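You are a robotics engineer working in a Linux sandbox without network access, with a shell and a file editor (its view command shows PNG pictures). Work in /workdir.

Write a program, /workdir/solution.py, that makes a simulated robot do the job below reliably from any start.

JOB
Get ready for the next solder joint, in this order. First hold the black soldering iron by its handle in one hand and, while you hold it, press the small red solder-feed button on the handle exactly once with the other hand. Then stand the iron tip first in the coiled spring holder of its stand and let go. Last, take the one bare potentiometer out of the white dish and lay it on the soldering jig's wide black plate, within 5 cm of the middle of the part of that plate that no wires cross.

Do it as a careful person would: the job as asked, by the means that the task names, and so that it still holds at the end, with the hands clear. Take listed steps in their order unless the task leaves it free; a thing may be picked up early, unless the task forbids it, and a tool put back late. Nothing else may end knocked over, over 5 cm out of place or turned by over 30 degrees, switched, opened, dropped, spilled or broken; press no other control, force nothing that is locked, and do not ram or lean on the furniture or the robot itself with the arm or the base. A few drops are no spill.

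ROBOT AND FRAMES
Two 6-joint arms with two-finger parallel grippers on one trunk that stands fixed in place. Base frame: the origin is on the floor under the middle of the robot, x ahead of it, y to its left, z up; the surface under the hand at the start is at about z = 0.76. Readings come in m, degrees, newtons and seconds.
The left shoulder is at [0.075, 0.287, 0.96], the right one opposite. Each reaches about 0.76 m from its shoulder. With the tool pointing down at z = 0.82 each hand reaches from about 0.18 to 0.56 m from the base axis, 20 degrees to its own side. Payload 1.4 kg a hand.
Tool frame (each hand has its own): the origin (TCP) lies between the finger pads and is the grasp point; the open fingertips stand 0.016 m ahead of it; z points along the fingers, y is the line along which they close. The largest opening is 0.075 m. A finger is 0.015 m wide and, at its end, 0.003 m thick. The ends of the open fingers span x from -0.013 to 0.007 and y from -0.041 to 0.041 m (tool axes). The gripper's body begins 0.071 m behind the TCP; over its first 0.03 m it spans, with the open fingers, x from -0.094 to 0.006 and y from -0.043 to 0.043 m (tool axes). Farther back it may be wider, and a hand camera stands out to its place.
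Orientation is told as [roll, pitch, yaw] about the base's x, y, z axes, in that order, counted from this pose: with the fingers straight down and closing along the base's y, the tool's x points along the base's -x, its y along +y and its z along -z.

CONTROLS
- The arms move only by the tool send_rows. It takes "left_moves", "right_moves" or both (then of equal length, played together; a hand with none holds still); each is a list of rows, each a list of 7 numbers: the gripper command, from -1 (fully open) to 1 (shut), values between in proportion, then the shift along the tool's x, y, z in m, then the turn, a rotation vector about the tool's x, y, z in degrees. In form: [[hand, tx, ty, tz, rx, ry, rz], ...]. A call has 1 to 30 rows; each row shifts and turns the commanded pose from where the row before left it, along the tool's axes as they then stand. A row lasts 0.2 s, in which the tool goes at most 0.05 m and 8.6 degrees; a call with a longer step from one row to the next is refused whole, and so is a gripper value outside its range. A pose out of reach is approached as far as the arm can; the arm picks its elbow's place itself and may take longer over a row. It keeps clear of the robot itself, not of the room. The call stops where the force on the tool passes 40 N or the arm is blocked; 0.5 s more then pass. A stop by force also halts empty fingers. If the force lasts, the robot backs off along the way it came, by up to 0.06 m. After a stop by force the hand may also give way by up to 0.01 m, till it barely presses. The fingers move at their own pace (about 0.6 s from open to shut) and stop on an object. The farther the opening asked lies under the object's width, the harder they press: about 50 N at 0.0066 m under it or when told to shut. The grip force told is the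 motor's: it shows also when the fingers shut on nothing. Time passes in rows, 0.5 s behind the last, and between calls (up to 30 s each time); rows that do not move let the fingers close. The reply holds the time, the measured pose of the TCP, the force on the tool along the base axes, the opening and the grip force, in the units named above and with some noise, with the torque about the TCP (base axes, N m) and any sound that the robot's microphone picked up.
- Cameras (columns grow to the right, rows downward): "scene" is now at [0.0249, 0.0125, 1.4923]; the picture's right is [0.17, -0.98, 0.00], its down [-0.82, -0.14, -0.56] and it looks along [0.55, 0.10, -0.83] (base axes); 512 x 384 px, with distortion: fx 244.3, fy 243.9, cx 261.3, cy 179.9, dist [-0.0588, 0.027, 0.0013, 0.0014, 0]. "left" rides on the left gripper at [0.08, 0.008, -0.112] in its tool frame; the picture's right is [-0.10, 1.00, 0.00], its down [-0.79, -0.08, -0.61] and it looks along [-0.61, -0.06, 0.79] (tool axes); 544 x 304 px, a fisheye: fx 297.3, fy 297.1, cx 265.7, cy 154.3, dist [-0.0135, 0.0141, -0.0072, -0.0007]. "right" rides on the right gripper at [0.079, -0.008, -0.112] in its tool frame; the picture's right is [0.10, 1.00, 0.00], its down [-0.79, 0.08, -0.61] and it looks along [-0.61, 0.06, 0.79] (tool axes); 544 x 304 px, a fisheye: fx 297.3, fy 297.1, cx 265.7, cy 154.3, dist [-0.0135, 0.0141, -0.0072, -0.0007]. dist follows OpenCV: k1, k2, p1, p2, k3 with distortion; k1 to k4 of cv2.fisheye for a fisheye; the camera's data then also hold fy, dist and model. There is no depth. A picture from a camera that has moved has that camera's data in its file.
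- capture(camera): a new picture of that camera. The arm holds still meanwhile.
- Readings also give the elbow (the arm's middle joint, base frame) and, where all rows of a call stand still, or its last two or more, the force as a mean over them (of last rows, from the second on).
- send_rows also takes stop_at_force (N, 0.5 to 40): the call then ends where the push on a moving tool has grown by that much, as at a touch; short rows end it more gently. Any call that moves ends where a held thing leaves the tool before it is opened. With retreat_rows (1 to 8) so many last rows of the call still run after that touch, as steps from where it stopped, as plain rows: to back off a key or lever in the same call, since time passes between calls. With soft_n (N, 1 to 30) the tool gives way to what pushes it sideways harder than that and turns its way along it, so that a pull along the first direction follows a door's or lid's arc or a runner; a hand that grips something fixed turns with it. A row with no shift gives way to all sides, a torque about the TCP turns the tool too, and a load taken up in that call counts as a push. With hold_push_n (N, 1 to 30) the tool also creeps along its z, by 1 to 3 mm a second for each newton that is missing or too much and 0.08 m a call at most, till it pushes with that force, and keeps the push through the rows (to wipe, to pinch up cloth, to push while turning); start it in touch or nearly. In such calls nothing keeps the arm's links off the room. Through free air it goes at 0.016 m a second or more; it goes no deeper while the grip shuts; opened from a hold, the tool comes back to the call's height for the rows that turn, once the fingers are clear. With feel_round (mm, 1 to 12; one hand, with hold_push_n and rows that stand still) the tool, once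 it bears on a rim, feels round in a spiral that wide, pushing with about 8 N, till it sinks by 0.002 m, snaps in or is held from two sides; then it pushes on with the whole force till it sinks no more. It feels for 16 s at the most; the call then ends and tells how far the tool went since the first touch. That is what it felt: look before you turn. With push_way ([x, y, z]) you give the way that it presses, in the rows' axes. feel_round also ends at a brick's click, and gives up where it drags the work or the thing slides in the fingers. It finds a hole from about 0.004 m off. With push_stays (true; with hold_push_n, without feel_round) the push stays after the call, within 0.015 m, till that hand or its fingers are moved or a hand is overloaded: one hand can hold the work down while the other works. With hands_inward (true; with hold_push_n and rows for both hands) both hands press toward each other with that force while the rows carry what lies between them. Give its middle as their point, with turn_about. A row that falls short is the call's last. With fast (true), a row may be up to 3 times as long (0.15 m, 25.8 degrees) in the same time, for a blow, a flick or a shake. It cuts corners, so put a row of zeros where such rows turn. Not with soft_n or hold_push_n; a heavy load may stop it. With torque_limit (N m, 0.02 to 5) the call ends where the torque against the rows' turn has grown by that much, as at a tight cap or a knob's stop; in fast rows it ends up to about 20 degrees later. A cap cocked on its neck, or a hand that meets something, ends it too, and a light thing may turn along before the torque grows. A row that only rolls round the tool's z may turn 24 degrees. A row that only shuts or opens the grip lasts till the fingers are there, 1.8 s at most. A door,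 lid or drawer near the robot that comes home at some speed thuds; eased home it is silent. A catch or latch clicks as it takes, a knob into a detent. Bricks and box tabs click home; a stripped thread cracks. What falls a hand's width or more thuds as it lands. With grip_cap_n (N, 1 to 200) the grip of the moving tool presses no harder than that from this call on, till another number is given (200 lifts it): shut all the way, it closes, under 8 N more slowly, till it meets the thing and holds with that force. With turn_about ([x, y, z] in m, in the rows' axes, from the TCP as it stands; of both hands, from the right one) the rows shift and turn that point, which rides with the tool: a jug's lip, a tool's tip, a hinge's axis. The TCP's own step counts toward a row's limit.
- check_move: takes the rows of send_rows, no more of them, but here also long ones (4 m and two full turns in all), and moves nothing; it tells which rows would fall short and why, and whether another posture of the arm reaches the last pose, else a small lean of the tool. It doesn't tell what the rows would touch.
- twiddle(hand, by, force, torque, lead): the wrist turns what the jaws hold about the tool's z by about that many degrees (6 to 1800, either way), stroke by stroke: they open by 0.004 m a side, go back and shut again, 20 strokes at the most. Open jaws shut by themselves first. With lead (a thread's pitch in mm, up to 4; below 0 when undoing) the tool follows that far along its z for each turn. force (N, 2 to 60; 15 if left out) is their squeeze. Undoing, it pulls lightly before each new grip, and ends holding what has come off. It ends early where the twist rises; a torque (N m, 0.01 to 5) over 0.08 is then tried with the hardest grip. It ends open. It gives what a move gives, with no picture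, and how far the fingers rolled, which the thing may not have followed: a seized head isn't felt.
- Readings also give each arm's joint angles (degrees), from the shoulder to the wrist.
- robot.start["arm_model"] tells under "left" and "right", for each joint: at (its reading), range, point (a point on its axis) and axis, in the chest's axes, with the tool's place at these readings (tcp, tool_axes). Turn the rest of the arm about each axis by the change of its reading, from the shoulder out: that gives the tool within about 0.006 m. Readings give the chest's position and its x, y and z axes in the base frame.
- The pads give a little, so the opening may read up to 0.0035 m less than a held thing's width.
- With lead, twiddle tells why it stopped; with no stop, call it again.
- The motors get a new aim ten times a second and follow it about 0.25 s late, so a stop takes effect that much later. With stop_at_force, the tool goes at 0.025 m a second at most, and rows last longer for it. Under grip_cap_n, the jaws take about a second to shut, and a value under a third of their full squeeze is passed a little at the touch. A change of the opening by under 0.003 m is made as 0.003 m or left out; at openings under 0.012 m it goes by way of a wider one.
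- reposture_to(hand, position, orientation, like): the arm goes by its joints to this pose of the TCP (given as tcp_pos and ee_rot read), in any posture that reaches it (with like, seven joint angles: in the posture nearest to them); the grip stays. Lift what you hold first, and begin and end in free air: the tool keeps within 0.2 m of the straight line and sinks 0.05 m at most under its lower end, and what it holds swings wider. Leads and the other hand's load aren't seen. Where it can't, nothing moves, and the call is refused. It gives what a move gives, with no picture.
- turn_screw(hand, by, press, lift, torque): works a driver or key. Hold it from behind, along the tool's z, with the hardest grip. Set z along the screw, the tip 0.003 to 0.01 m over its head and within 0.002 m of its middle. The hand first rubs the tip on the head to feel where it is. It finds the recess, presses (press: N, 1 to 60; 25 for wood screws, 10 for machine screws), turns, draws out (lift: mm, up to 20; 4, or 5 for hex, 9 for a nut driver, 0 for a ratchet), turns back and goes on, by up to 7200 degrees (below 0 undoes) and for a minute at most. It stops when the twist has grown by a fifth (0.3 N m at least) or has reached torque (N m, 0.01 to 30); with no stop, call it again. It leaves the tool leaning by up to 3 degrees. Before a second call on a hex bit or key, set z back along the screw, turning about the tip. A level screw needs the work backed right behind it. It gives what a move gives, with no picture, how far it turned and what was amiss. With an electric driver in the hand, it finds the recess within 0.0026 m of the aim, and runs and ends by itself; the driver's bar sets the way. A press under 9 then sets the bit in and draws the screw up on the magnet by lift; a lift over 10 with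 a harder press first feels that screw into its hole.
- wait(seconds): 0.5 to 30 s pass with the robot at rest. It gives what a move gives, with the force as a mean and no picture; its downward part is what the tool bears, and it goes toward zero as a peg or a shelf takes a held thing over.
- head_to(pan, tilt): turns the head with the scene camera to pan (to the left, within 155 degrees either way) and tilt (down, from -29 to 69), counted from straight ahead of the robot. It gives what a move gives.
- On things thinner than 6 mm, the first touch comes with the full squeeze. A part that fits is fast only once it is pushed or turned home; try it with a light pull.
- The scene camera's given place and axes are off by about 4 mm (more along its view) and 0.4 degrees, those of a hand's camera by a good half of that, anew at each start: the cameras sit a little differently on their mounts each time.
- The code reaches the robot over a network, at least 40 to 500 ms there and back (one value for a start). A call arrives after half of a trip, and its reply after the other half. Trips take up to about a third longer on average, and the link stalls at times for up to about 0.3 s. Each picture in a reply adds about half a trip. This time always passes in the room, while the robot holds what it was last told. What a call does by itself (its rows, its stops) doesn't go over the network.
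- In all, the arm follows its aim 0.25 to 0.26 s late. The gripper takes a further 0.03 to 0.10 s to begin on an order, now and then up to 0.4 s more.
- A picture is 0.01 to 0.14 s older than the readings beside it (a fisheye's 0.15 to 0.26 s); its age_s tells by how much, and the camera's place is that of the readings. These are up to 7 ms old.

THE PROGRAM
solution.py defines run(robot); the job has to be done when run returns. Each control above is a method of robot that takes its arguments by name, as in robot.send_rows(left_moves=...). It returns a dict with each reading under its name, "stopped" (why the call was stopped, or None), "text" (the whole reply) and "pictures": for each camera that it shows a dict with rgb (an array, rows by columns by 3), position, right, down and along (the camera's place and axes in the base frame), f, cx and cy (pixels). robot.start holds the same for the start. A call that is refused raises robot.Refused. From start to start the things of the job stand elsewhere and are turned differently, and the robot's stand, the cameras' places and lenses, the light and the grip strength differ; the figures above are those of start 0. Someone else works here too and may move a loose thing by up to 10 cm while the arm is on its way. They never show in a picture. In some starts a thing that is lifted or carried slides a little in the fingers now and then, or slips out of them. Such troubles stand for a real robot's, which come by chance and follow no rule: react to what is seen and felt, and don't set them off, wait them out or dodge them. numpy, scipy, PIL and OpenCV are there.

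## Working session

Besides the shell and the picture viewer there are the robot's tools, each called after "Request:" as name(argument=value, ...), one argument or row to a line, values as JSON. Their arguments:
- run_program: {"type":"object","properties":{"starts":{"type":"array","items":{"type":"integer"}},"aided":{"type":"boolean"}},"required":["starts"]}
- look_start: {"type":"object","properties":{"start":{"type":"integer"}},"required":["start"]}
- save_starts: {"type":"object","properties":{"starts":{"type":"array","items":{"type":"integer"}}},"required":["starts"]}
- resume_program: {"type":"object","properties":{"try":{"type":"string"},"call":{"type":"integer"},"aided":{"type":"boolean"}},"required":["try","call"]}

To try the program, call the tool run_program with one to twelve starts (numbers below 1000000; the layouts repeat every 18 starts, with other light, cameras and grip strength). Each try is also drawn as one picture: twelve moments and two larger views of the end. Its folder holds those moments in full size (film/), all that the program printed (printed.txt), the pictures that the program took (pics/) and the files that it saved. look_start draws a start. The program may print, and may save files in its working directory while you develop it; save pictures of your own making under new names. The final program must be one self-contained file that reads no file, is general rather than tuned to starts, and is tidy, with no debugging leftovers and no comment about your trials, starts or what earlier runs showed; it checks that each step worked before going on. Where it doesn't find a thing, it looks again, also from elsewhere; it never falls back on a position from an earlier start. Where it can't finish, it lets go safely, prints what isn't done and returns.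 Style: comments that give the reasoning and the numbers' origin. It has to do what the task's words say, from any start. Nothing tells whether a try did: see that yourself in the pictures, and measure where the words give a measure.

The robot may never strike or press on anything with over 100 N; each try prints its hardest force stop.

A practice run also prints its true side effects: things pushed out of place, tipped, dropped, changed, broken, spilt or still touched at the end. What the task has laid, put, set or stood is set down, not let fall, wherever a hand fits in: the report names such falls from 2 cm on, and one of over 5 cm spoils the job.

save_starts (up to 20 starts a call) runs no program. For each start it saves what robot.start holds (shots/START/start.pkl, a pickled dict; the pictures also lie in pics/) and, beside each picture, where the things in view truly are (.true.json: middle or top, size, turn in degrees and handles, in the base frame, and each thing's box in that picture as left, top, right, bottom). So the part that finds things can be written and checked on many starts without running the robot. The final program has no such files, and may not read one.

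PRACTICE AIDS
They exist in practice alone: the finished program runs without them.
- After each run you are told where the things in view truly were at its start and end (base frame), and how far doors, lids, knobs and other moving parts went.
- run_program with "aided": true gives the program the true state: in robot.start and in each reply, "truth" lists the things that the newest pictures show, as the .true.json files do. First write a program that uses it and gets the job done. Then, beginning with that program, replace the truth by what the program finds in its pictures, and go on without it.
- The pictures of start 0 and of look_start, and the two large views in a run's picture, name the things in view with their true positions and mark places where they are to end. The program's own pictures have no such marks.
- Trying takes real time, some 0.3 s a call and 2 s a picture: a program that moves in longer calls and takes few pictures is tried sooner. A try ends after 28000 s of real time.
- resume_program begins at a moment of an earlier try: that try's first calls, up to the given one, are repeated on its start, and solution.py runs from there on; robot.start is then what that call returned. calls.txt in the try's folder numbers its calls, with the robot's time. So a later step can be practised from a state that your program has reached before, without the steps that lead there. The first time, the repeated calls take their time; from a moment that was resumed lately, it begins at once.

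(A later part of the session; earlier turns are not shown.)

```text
Not done: one press of the feed button. Of 13 clicks heard, 0 came under the left hand.

start 330: the program ran to its end; ended at 462 s after 353 calls; force stops 0; side effects: iron is still touched; picture: runs/044_start330/film.png
truly, at the start (base frame, m): soldering iron middle [0.297, -0.317, 0.771], turned 70.0 degrees; solder feed button middle [0.3, -0.318, 0.782], slid to -0.0 (shut 0.0, open 0.002); spring holder top [0.514, -0.216, 0.777], turned -90.0 degrees; jig-held potentiometer middle [0.47, 0.186, 0.773], turned -90.0 degrees; black jig plate top [0.33, -0.005, 0.779], turned -95.0 degrees; lead plug middle [0.327, 0.056, 0.763], turned to -0.1 degrees (shut 0.0, open 100.0); short paper sheet middle [0.337, -0.258, 0.76], its own corners [[0.261, -0.176, 0.76], [0.247, -0.316, 0.761], [0.411, -0.334, 0.76], [0.429, -0.206, 0.76]], 100% lying open; lead wire middle [0.32, 0.12, 0.762], turned to 0.0 degrees (shut 0.0, open 100.0); jig-held potentiometer middle [0.295, -0.052, 0.772], turned -95.0 degrees; jig-held potentiometer middle [0.311, -0.054, 0.772], turned -95.0 degrees; lead wire middle [0.402, 0.029, 0.78], turned to -0.0 degrees (shut 0.0, open 100.0); jig-held potentiometer middle [0.326, -0.055, 0.772], turned -95.0 degrees; potentiometer shaft middle [0.294, -0.064, 0.77], turned to 150.0 degrees (shut 0.0, open 300.0); pen cap middle [0.407, -0.252, 0.763], turned 95.0 degrees; wire lead middle [0.316, 0.155, 0.762], turned 95.0 degrees; potentiometer shaft middle [0.31, -0.066, 0.77], turned to 150.0 degrees (shut 0.0, open 300.0)
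truly, at the end (base frame, m): soldering iron middle [0.357, -0.203, 0.905], turned 80.0 degrees; solder feed button middle [0.361, -0.203, 0.916], slid to -0.0 (shut 0.0, open 0.002); spring holder top [0.514, -0.216, 0.777], turned -90.0 degrees; black jig plate top [0.33, -0.005, 0.779], turned -95.0 degrees; short paper sheet middle [0.337, -0.258, 0.76], its own corners [[0.261, -0.176, 0.76], [0.247, -0.317, 0.76], [0.411, -0.334, 0.76], [0.429, -0.206, 0.76]], 100% lying open; pen cap middle [0.407, -0.252, 0.763], turned 95.0 degrees; packing tape roll middle [0.463, -0.324, 0.797], turned -90.0 degrees; lower paper sheet middle [0.378, -0.145, 0.76], its own corners [[0.276, -0.038, 0.76], [0.255, -0.228, 0.761], [0.48, -0.254, 0.76], [0.5, -0.061, 0.76]], 100% lying open; circuit board middle [0.467, -0.314, 0.761], turned -97.0 degrees; tip sponge middle [0.486, -0.167, 0.769]; potentiometer shaft middle [0.387, -0.073, 0.77], turned to 150.0 degrees (shut 0.0, open 300.0); potentiometer shaft middle [0.372, -0.071, 0.77], turned to 150.0 degrees (shut 0.0, open 300.0); potentiometer shaft middle [0.403, -0.073, 0.771], turned to 150.0 degrees (shut 0.0, open 300.0); potentiometer shaft middle [0.356, -0.07, 0.77], turned to 150.0 degrees (shut 0.0, open 300.0); potentiometer shaft middle [0.419, -0.075, 0.771], turned to 150.0 degrees (shut 0.0, open 300.0); iron stand middle [0.513, -0.195, 0.804], turned -132.0 degrees
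truly, parts that move: solder feed button slides from 0 (shut) to 2 (open) mm: -0 at the start, -0 to 2 on the way, -0 at the end; lead plug turns from 0 (shut) to 100 (open) degrees: -0.1 at the start, -0.1 to -0 on the way, -0 at the end; lead wire turns from 0 (shut) to 100 (open) degrees: 0 at the start, 0 to 0 on the way, 0 at the end; lead wire turns from 0 (shut) to 100 (open) degrees: -0 at the start, -0 to -0 on the way, -0 at the end; potentiometer shaft turns from 0 (shut) to 300 (open) degrees: 150 at the start, 150 to 150 on the way, 150 at the end; potentiometer shaft turns from 0 (shut) to 300 (open) degrees: 150 at the start, 150 to 150 on the way, 150 at the end; lead plug turns from 0 (shut) to 100 (open) degrees: -0 at the start, -0 to -0 on the way, -0 at the end; lead plug turns from 0 (shut) to 100 (open) degrees: -0 at the start, -0 to -0 on the way, -0 at the end
Not done: one press of the feed button. Of 14 clicks heard, 0 came under the left hand.

start 348: the program ran to its end; ended at 466 s after 377 calls; force stops 0; side effects: iron is still touched; picture: runs/044_start348/film.png
truly, at the start (base frame, m): soldering iron middle [0.297, -0.317, 0.771], turned 70.0 degrees; solder feed button middle [0.3, -0.318, 0.782], slid to -0.0 (shut 0.0, open 0.002); spring holder top [0.514, -0.216, 0.777], turned -90.0 degrees; jig-held potentiometer middle [0.47, 0.186, 0.773], turned -90.0 degrees; black jig plate top [0.33, -0.005, 0.779], turned -95.0 degrees; jig-held potentiometer middle [0.295, -0.052, 0.772], turned -95.0 degrees; jig-held potentiometer middle [0.311, -0.053, 0.772], turned -95.0 degrees; lead plug middle [0.327, 0.056, 0.763], turned to -0.1 degrees (shut 0.0, open 100.0); potentiometer shaft middle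 [0.294, -0.064, 0.77], turned to 150.0 degrees (shut 0.0, open 300.0); jig-held potentiometer middle [0.326, -0.055, 0.772], turned -95.0 degrees; potentiometer shaft middle [0.31, -0.066, 0.77], turned to 150.0 degrees (shut 0.0, open 300.0); jig-held potentiometer middle [0.342, -0.056, 0.772], turned -95.0 degrees; potentiometer shaft middle [0.325, -0.067, 0.77], turned to 150.0 degrees (shut 0.0, open 300.0); soldering jig middle [0.369, -0.054, 0.77], turned -95.0 degrees; lead wire middle [0.402, 0.029, 0.78], turned to -0.0 degrees (shut 0.0, open 100.0); potentiometer shaft middle [0.341, -0.068, 0.77], turned to 150.0 degrees (shut 0.0, open 300.0)
truly, at the end (base frame, m): soldering iron middle [0.357, -0.204, 0.904], turned 79.0 degrees; solder feed button middle [0.361, -0.205, 0.916], slid to -0.0 (shut 0.0, open 0.002); spring holder top [0.514, -0.216, 0.777], turned -90.0 degrees; black jig plate top [0.33, -0.005, 0.779], turned -95.0 degrees; short paper sheet middle [0.337, -0.258, 0.76], its own corners [[0.261, -0.176, 0.76], [0.247, -0.316, 0.76], [0.411, -0.334, 0.76], [0.429, -0.206, 0.76]], 100% lying open; pen cap middle [0.407, -0.252, 0.763], turned 95.0 degrees; packing tape roll middle [0.463, -0.323, 0.797], turned -90.0 degrees; lower paper sheet middle [0.378, -0.145, 0.76], its own corners [[0.276, -0.038, 0.76], [0.255, -0.228, 0.761], [0.481, -0.254, 0.76], [0.5, -0.061, 0.76]], 100% lying open; circuit board middle [0.467, -0.314, 0.761], turned -97.0 degrees; tip sponge middle [0.486, -0.167, 0.769]; iron stand middle [0.513, -0.195, 0.804], turned -132.0 degrees; potentiometer shaft middle [0.372, -0.071, 0.77], turned to 150.0 degrees (shut 0.0, open 300.0); potentiometer shaft middle [0.356, -0.07, 0.77], turned to 150.0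 degrees (shut 0.0, open 300.0); potentiometer shaft middle [0.388, -0.073, 0.77], turned to 150.0 degrees (shut 0.0, open 300.0); potentiometer shaft middle [0.341, -0.068, 0.77], turned to 150.0 degrees (shut 0.0, open 300.0); potentiometer shaft middle [0.403, -0.073, 0.771], turned to 150.0 degrees (shut 0.0, open 300.0)
truly, parts that move: solder feed button slides from 0 (shut) to 2 (open) mm: -0 at the start, -0 to 2 on the way, -0 at the end; lead plug turns from 0 (shut) to 100 (open) degrees: -0.1 at the start, -0.1 to -0 on the way, -0 at the end; potentiometer shaft turns from 0 (shut) to 300 (open) degrees: 150 at the start, 150 to 150 on the way, 150 at the end; potentiometer shaft turns from 0 (shut) to 300 (open) degrees: 150 at the start, 150 to 150 on the way, 150 at the end; potentiometer shaft turns from 0 (shut) to 300 (open) degrees: 150 at the start, 150 to 150 on the way, 150 at the end; lead wire turns from 0 (shut) to 100 (open) degrees: -0 at the start, -0 to -0 on the way, -0 at the end; potentiometer shaft turns from 0 (shut) to 300 (open) degrees: 150 at the start, 150 to 150 on the way, 150 at the end; lead plug turns from 0 (shut) to 100 (open) degrees: -0 at the start, -0 to -0 on the way, -0 at the end
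Not done: one press of the feed button. Of 10 clicks heard, 0 came under the left hand.

start 366: the program ran to its end; ended at 463 s after 354 calls; force stops 0; side effects: iron is still touched; picture: runs/044_start366/film.png
truly, at the start (base frame, m): soldering iron middle [0.297, -0.317, 0.771], turned 70.0 degrees; solder feed button middle [0.3, -0.318, 0.782], slid to -0.0 (shut 0.0, open 0.002); spring holder top [0.514, -0.216, 0.777], turned -90.0 degrees; jig-held potentiometer middle [0.47, 0.186, 0.773], turned -90.0 degrees; black jig plate top [0.33, -0.005, 0.779], turned -95.0 degrees; jig-held potentiometer middle [0.295, -0.052, 0.772], turned -95.0 degrees; jig-held potentiometer middle [0.311, -0.054, 0.772], turned -95.0 degrees; potentiometer shaft middle [0.294, -0.064, 0.77], turned to 150.0 degrees (shut 0.0, open 300.0); jig-held potentiometer middle [0.326, -0.055, 0.772], turned -95.0 degrees; potentiometer shaft middle [0.31, -0.066, 0.77], turned to 150.0 degrees (shut 0.0, open 300.0); potentiometer shaft middle [0.325, -0.067, 0.77], turned to 150.0 degrees (shut 0.0, open 300.0); jig-held potentiometer middle [0.342, -0.056, 0.772], turned -95.0 degrees; lead plug middle [0.327, 0.056, 0.763], turned to -0.1 degrees (shut 0.0, open 100.0); jig-held potentiometer middle [0.357, -0.058, 0.772], turned -95.0 degrees; soldering jig middle [0.369, -0.054, 0.77], turned -95.0 degrees; jig-held potentiometer middle [0.373, -0.059, 0.772], turned -95.0 degrees
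truly, at the end (base frame, m): soldering iron middle [0.358, -0.206, 0.902], turned 79.0 degrees; solder feed button middle [0.361, -0.206, 0.914], slid to -0.0 (shut 0.0, open 0.002); spring holder top [0.514, -0.216, 0.777], turned -90.0 degrees; black jig plate top [0.33, -0.005, 0.779], turned -95.0 degrees; short paper sheet middle [0.337, -0.258, 0.76], its own corners [[0.261, -0.176, 0.76], [0.247, -0.316, 0.76], [0.411, -0.334, 0.76], [0.429, -0.206, 0.76]], 100% lying open; pen cap middle [0.407, -0.252, 0.763], turned 94.0 degrees; packing tape roll middle [0.463, -0.324, 0.797], turned -90.0 degrees; lower paper sheet middle [0.378, -0.145, 0.76], its own corners [[0.276, -0.038, 0.76], [0.255, -0.228, 0.761], [0.48, -0.254, 0.76], [0.5, -0.061, 0.76]], 100% lying open; circuit board middle [0.467, -0.314, 0.761], turned -97.0 degrees; tip sponge middle [0.486, -0.167, 0.769]; iron stand middle [0.513, -0.195, 0.804], turned -132.0 degrees; potentiometer shaft middle [0.387, -0.073, 0.77], turned to 150.0 degrees (shut 0.0, open 300.0); potentiometer shaft middle [0.372, -0.071, 0.77], turned to 150.0 degrees (shut 0.0, open 300.0); potentiometer shaft middle [0.403, -0.073, 0.771], turned to 150.0 degrees (shut 0.0, open 300.0); potentiometer shaft middle [0.356, -0.07, 0.77], turned to 150.0 degrees (shut 0.0, open 300.0); potentiometer shaft middle [0.419, -0.075, 0.771], turned to 150.0 degrees (shut 0.0, open 300.0)
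truly, parts that move: solder feed button slides from 0 (shut) to 2 (open) mm: -0 at the start, -0 to 2 on the way, -0 at the end; potentiometer shaft turns from 0 (shut) to 300 (open) degrees: 150 at the start, 150 to 150 on the way, 150 at the end; potentiometer shaft turns from 0 (shut) to 300 (open) degrees: 150 at the start, 150 to 150 on the way, 150 at the end; potentiometer shaft turns from 0 (shut) to 300 (open) degrees: 150 at the start, 150 to 150 on the way, 150 at the end; lead plug turns from 0 (shut) to 100 (open) degrees: -0.1 at the start, -0.1 to -0.1 on the way, -0.1 at the end; lead plug turns from 0 (shut) to 100 (open) degrees: -0 at the start, -0 to -0 on the way, -0 at the end; lead plug turns from 0 (shut) to 100 (open) degrees: -0 at the start, -0 to -0 on the way, -0 at the end; lead wire turns from 0 (shut) to 100 (open) degrees: 0 at the start, 0 to 0 on the way, 0 at the end
Not done: one press of the feed button. Of 12 clicks heard, 0 came under the left hand.

start 384: the program ran to its end; ended at 518 s after 403 calls; force stops 0; side effects: iron is still touched; picture: runs/044_start384/film.png
truly, at the start (base frame, m): soldering iron middle [0.297, -0.317, 0.771], turned 70.0 degrees; solder feed button middle [0.3, -0.318, 0.782], slid to -0.0 (shut 0.0, open 0.002); spring holder top [0.514, -0.216, 0.777], turned -90.0 degrees; jig-held potentiometer middle [0.47, 0.186, 0.773], turned -90.0 degrees; black jig plate top [0.33, -0.005, 0.779], turned -95.0 degrees; lead plug middle [0.327, 0.056, 0.763], turned to -0.1 degrees (shut 0.0, open 100.0); jig-held potentiometer middle [0.295, -0.052, 0.772], turned -95.0 degrees; jig-held potentiometer middle [0.311, -0.054, 0.772], turned -95.0 degrees; lead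 wire middle [0.32, 0.12, 0.762], turned to 0.0 degrees (shut 0.0, open 100.0); jig-held potentiometer middle [0.326, -0.055, 0.772], turned -95.0 degrees; potentiometer shaft middle [0.294, -0.064, 0.77], turned to 150.0 degrees (shut 0.0, open 300.0); lead wire middle [0.402, 0.029, 0.78], turned to -0.0 degrees (shut 0.0, open 100.0); jig-held potentiometer middle [0.342, -0.056, 0.772], turned -95.0 degrees; soldering jig middle [0.369, -0.054, 0.77], turned -95.0 degrees; lead plug middle [0.407, 0.064, 0.777], turned to 0.0 degrees (shut 0.0, open 100.0); wire lead middle [0.316, 0.155, 0.762], turned 95.0 degrees
truly, at the end (base frame, m): soldering iron middle [0.358, -0.204, 0.905], turned 80.0 degrees; solder feed button middle [0.362, -0.204, 0.916], slid to -0.0 (shut 0.0, open 0.002); spring holder top [0.514, -0.216, 0.777], turned -90.0 degrees; black jig plate top [0.33, -0.005, 0.779], turned -95.0 degrees; short paper sheet middle [0.337, -0.258, 0.76], its own corners [[0.261, -0.176, 0.76], [0.247, -0.317, 0.76], [0.411, -0.334, 0.76], [0.429, -0.206, 0.76]], 100% lying open; pen cap middle [0.407, -0.252, 0.763], turned 94.0 degrees; packing tape roll middle [0.463, -0.324, 0.797], turned -90.0 degrees; lower paper sheet middle [0.378, -0.145, 0.76], its own corners [[0.276, -0.038, 0.76], [0.255, -0.228, 0.761], [0.48, -0.254, 0.76], [0.5, -0.061, 0.76]], 100% lying open; circuit board middle [0.467, -0.314, 0.761], turned -97.0 degrees; tip sponge middle [0.486, -0.167, 0.769]; iron stand middle [0.513, -0.195, 0.804], turned -132.0 degrees; potentiometer shaft middle [0.387, -0.073, 0.77], turned to 150.0 degrees (shut 0.0, open 300.0); potentiometer shaft middle [0.372, -0.071, 0.77], turned to 150.0 degrees (shut 0.0, open 300.0); potentiometer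 shaft middle [0.356, -0.07, 0.77], turned to 150.0 degrees (shut 0.0, open 300.0); potentiometer shaft middle [0.403, -0.073, 0.771], turned to 150.0 degrees (shut 0.0, open 300.0); potentiometer shaft middle [0.341, -0.069, 0.77], turned to 150.0 degrees (shut 0.0, open 300.0)
truly, parts that move: solder feed button slides from 0 (shut) to 2 (open) mm: -0 at the start, -0 to 2 on the way, -0 at the end; lead plug turns from 0 (shut) to 100 (open) degrees: -0.1 at the start, -0.1 to -0.1 on the way, -0.1 at the end; lead wire turns from 0 (shut) to 100 (open) degrees: 0 at the start, 0 to 0 on the way, 0 at the end; potentiometer shaft turns from 0 (shut) to 300 (open) degrees: 150 at the start, 150 to 150 on the way, 150 at the end; lead wire turns from 0 (shut) to 100 (open) degrees: -0 at the start, -0 to -0 on the way, -0 at the end; lead plug turns from 0 (shut) to 100 (open) degrees: 0 at the start, 0 to 0 on the way, 0 at the end; lead plug turns from 0 (shut) to 100 (open) degrees: -0 at the start, -0 to -0 on the way, -0 at the end; lead plug turns from 0 (shut) to 100 (open) degrees: -0 at the start, -0 to -0 on the way, -0 at the end
Not done: one press of the feed button. Of 25 clicks heard, 0 came under the left hand.

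start 219: the program ran to its end; ended at 587 s after 366 calls; force stops 0; side effects: iron is still touched; picture: runs/044_start219/film.png
truly, at the start (base frame, m): soldering iron middle [0.343, -0.269, 0.771], turned 112.0 degrees; solder feed button middle [0.347, -0.268, 0.782], slid to -0.0 (shut 0.0, open 0.002); spring holder top [0.564, -0.166, 0.777], turned -90.0 degrees; jig-held potentiometer middle [0.52, 0.236, 0.773], turned -90.0 degrees; black jig plate top [0.38, 0.045, 0.779], turned -95.0 degrees; jig-held potentiometer middle [0.345, -0.002, 0.772], turned -95.0 degrees; jig-held potentiometer middle [0.361, -0.004, 0.772], turned -95.0 degrees; short paper sheet middle [0.387, -0.208, 0.76], its own corners [[0.311, -0.126, 0.76], [0.297, -0.266, 0.761], [0.461, -0.284, 0.76], [0.479, -0.156, 0.76]], 100% lying open; lead plug middle [0.377, 0.106, 0.763], turned to -0.1 degrees (shut 0.0, open 100.0); jig-held potentiometer middle [0.376, -0.005, 0.772], turned -95.0 degrees; jig-held potentiometer middle [0.392, -0.006, 0.772], turned -95.0 degrees; jig-held potentiometer middle [0.407, -0.008, 0.772], turned -95.0 degrees; soldering jig middle [0.419, -0.004, 0.77], turned -95.0 degrees; jig-held potentiometer middle [0.423, -0.009, 0.772], turned -95.0 degrees; lower paper sheet middle [0.428, -0.095, 0.76], its own corners [[0.326, 0.012, 0.76], [0.305, -0.178, 0.761], [0.53, -0.204, 0.76], [0.55, -0.011, 0.76]], 100% lying open; pen cap middle [0.457, -0.202, 0.763], turned 94.0 degrees
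truly, at the end (base frame, m): soldering iron middle [0.38, -0.196, 0.896], turned 81.0 degrees; solder feed button middle [0.385, -0.195, 0.907], slid to -0.0 (shut 0.0, open 0.002); spring holder top [0.564, -0.166, 0.777], turned -90.0 degrees; black jig plate top [0.38, 0.045, 0.779], turned -95.0 degrees; short paper sheet middle [0.387, -0.208, 0.76], its own corners [[0.311, -0.126, 0.76], [0.297, -0.266, 0.76], [0.461, -0.284, 0.76], [0.479, -0.156, 0.76]], 100% lying open; pen cap middle [0.457, -0.202, 0.763], turned 95.0 degrees; packing tape roll middle [0.513, -0.274, 0.797], turned -90.0 degrees; lower paper sheet middle [0.428, -0.095, 0.76], its own corners [[0.326, 0.012, 0.76], [0.305, -0.178, 0.761], [0.53, -0.204, 0.76], [0.55, -0.011, 0.76]], 100% lying open; circuit board middle [0.517, -0.264, 0.761], turned -97.0 degrees; tip sponge middle [0.536, -0.117, 0.769]; potentiometer shaft middle [0.406, -0.02, 0.77], turned to 150.0 degrees (shut 0.0, open 300.0); iron stand middle [0.563, -0.145, 0.804], turned -132.0 degrees; potentiometer shaft middle [0.422, -0.021, 0.77], turned to 150.0 degrees (shut 0.0, open 300.0); potentiometer shaft middle [0.391, -0.019, 0.77], turned to 150.0 degrees (shut 0.0, open 300.0); potentiometer shaft middle [0.437, -0.023, 0.77], turned to 150.0 degrees (shut 0.0, open 300.0); potentiometer shaft middle [0.375, -0.017, 0.77], turned to 150.0 degrees (shut 0.0, open 300.0)
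truly, parts that move: solder feed button slides from 0 (shut) to 2 (open) mm: -0 at the start, -0 to 2 on the way, -0 at the end; lead plug turns from 0 (shut) to 100 (open) degrees: -0.1 at the start, -0.1 to -0 on the way, -0 at the end; lead plug turns from 0 (shut) to 100 (open) degrees: -0 at the start, -0 to -0 on the way, -0 at the end; lead plug turns from 0 (shut) to 100 (open) degrees: -0 at the start, -0 to -0 on the way, -0 at the end; lead wire turns from 0 (shut) to 100 (open) degrees: 0 at the start, 0 to 0 on the way, 0 at the end; lead plug turns from 0 (shut) to 100 (open) degrees: -0 at the start, -0 to -0 on the way, -0 at the end; lead wire turns from 0 (shut) to 100 (open) degrees: -0 at the start, -0 to -0 on the way, -0 at the end; lead wire turns from 0 (shut) to 100 (open) degrees: -0 at the start, -0 to -0 on the way, -0 at the end
Not done: one press of the feed button. Of 11 clicks heard, 0 came under the left hand.

start 237: the program ran to its end; ended at 552 s after 363 calls; force stops 0; side effects: iron is still touched; picture: runs/044_start237/film.png
truly, at the start (base frame, m): soldering iron middle [0.343, -0.269, 0.771], turned 112.0 degrees; solder feed button middle [0.347, -0.268, 0.782], slid to -0.0 (shut 0.0, open 0.002); spring holder top [0.564, -0.166, 0.777], turned -90.0 degrees; jig-held potentiometer middle [0.52, 0.236, 0.773], turned -90.0 degrees; black jig plate top [0.38, 0.045, 0.779], turned -95.0 degrees; short paper sheet middle [0.387, -0.208, 0.76], its own corners [[0.311, -0.126, 0.76], [0.297, -0.266, 0.761], [0.461, -0.284, 0.76], [0.479, -0.156, 0.76]], 100% lying open; jig-held potentiometer middle [0.345, -0.002, 0.772], turned -95.0 degrees; potentiometer shaft middle [0.344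, -0.014, 0.77], turned to 150.0 degrees (shut 0.0, open 300.0); jig-held potentiometer middle [0.361, -0.004, 0.772], turned -95.0 degrees; potentiometer shaft middle [0.36, -0.016, 0.77], turned to 150.0 degrees (shut 0.0, open 300.0); jig-held potentiometer middle [0.376, -0.005, 0.772], turned -95.0 degrees; lead plug middle [0.377, 0.106, 0.763], turned to -0.1 degrees (shut 0.0, open 100.0); potentiometer shaft middle [0.375, -0.017, 0.77], turned to 150.0 degrees (shut 0.0, open 300.0); jig-held potentiometer middle [0.392, -0.006, 0.772], turned -95.0 degrees; pen cap middle [0.457, -0.202, 0.763], turned 94.0 degrees; potentiometer shaft middle [0.391, -0.019, 0.77], turned to 150.0 degrees (shut 0.0, open 300.0)
truly, at the end (base frame, m): soldering iron middle [0.375, -0.194, 0.894], turned 81.0 degrees; solder feed button middle [0.379, -0.193, 0.906], slid to -0.0 (shut 0.0, open 0.002); spring holder top [0.564, -0.166, 0.777], turned -90.0 degrees; short paper sheet middle [0.387, -0.208, 0.76], its own corners [[0.311, -0.126, 0.76], [0.297, -0.266, 0.76], [0.461, -0.284, 0.76], [0.48, -0.156, 0.76]], 100% lying open; pen cap middle [0.457, -0.202, 0.763], turned 94.0 degrees; packing tape roll middle [0.513, -0.274, 0.797], turned -90.0 degrees; lower paper sheet middle [0.428, -0.095, 0.76], its own corners [[0.326, 0.012, 0.76], [0.305, -0.178, 0.761], [0.53, -0.204, 0.76], [0.55, -0.011, 0.76]], 100% lying open; circuit board middle [0.517, -0.264, 0.761], turned -97.0 degrees; tip sponge middle [0.536, -0.117, 0.769]; iron stand middle [0.563, -0.145, 0.804], turned -132.0 degrees; potentiometer shaft middle [0.406, -0.02, 0.77], turned to 150.0 degrees (shut 0.0, open 300.0); potentiometer shaft middle [0.422, -0.021, 0.77], turned to 150.0 degrees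 (shut 0.0, open 300.0); potentiometer shaft middle [0.391, -0.019, 0.77], turned to 150.0 degrees (shut 0.0, open 300.0); potentiometer shaft middle [0.437, -0.023, 0.77], turned to 150.0 degrees (shut 0.0, open 300.0); potentiometer shaft middle [0.375, -0.017, 0.77], turned to 150.0 degrees (shut 0.0, open 300.0); potentiometer shaft middle [0.453, -0.023, 0.771], turned to 150.0 degrees (shut 0.0, open 300.0)
truly, parts that move: solder feed button slides from 0 (shut) to 2 (open) mm: -0 at the start, -0 to 2 on the way, -0 at the end; potentiometer shaft turns from 0 (shut) to 300 (open) degrees: 150 at the start, 150 to 150 on the way, 150 at the end; potentiometer shaft turns from 0 (shut) to 300 (open) degrees: 150 at the start, 150 to 150 on the way, 150 at the end; lead plug turns from 0 (shut) to 100 (open) degrees: -0.1 at the start, -0.1 to -0 on the way, -0 at the end; potentiometer shaft turns from 0 (shut) to 300 (open) degrees: 150 at the start, 150 to 150 on the way, 150 at the end; potentiometer shaft turns from 0 (shut) to 300 (open) degrees: 150 at the start, 150 to 150 on the way, 150 at the end; lead plug turns from 0 (shut) to 100 (open) degrees: -0 at the start, -0 to -0 on the way, -0 at the end; lead plug turns from 0 (shut) to 100 (open) degrees: -0 at the start, -0 to -0 on the way, -0 at the end
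Not done: one press of the feed button. Of 13 clicks heard, 0 came under the left hand.
```

```bash
cd /workdir; ls runs | tail -15; cat tmp/lab2.py
```

```text
043_start209
043_start210
043_start211
044_start219
044_start222
044_start237
044_start240
044_start258
044_start276
044_start294
044_start312
044_start330
044_start348
044_start366
044_start384

# ---- press lab
class Lab(IronJob):
    done=0
    def stand(self): pass
    def attempt(self):
        if not self.holding(): self.pick()
        if self.done<9: self.press()
    def _withdraw_left(self):
        if self.done<13: IronJob0._withdraw_left(self)
    def _stroke(self, button, axes0):
        rig, presser, holder = self.rig, self.rig.left, self.hand
        rel=(button-holder.tcp)@holder.axes
        def tb(): return ([t for t in rig.reading.get('truth',[]) if t['name']=='solder feed button'] or [None])[0]
        def trav(): t=tb(); return round(t['now']*1000,1) if t else -1
        rig.robot.capture(camera='right')
        rng=np.random.default_rng(int(abs(button[0]*1e7+button[1]*1e8)))
        F=np.array([rng.permutation(np.tile([-1,0,1],4)) for _ in range(4)]).T
        side=level(148); lat=np.cross(side,UP)
        first=True
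        while self.done<13:
            k=self.done; self.done+=1
            f=F[k-1] if k else np.zeros(4,int)
            if not first: rig.follow({holder:[holder.bent((holder.tcp, holder.axes), [0, 0, 0, 0, nod, 0]) for nod in (2.5, 2.5, 0.8, 0)]})
            first=False
            dip=np.degrees(np.arcsin(-axes0[2,2]))+5*f[0]
            way = -side * np.cos(np.radians(dip)) - UP * np.sin(np.radians(dip))
            axes=turned(way,8.0*f[1])@tool_axes(way,lat,0) if f[1] else tool_axes(way,lat,0)
            at=holder.tcp+holder.axes@rel+0.005*UP-0.004*f[2]*side+0.004*f[3]*lat
            touch=at-axes@FLANK,axes
            c0=rig.clicks
            rig.brace(presser, presser.tipped(touch, -0.016), -1); self.check_hold()
            top=presser.tcp[2]; drop=top-touch[0][2]-(0.005 if k==0 else 0.002); j0=presser.joints; r0=holder.tcp; k0=holder.joints
            rig.tip(presser,drop,10); tr=[trav()]; js=[]; cl=[rig.clicks-c0]; cs=[]
            further=5
            for _ in range(22):
                further-=rig.clicks>c0
                rig.tip(presser,0.0015,3); drop+=0.0015
                tr.append(trav()); cl.append(rig.clicks-c0); js.append(np.r_[presser.joints-j0,holder.joints-k0].round(1))
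                t=tb(); cs.append(np.r_[t['centre'],t['axis']].round(4).tolist() if t else None)
                if not further: break
            r1=holder.tcp
            rig.tip(presser,-drop-0.005,5)
            log('S',k,'F',*f,'dip %.0f'%dip,'clicks',rig.clicks-c0,'max',max(tr),'drop',round(drop*1000),' '.join(f"{t}{'*'*(cl[i]-(cl[i-1] if i else 0))}" for i,t in enumerate(tr)),'| right',((r1-r0)*1000).round(1))
            log('J',np.array(js).T.tolist()); log('C',cs)
IronJob0=IronJob; IronJob=Lab
PotJob.attempt=lambda self: None
```

```bash
cd /workdir; for d in runs/044_*; do echo == $d; grep -E '^\S*\s*S ' $d/dev.txt | cut -c1-230; done
```

```text
== runs/044_start219
== runs/044_start222
== runs/044_start237
== runs/044_start240
== runs/044_start258
== runs/044_start276
== runs/044_start294
== runs/044_start312
== runs/044_start330
== runs/044_start348
== runs/044_start366
== runs/044_start384
```

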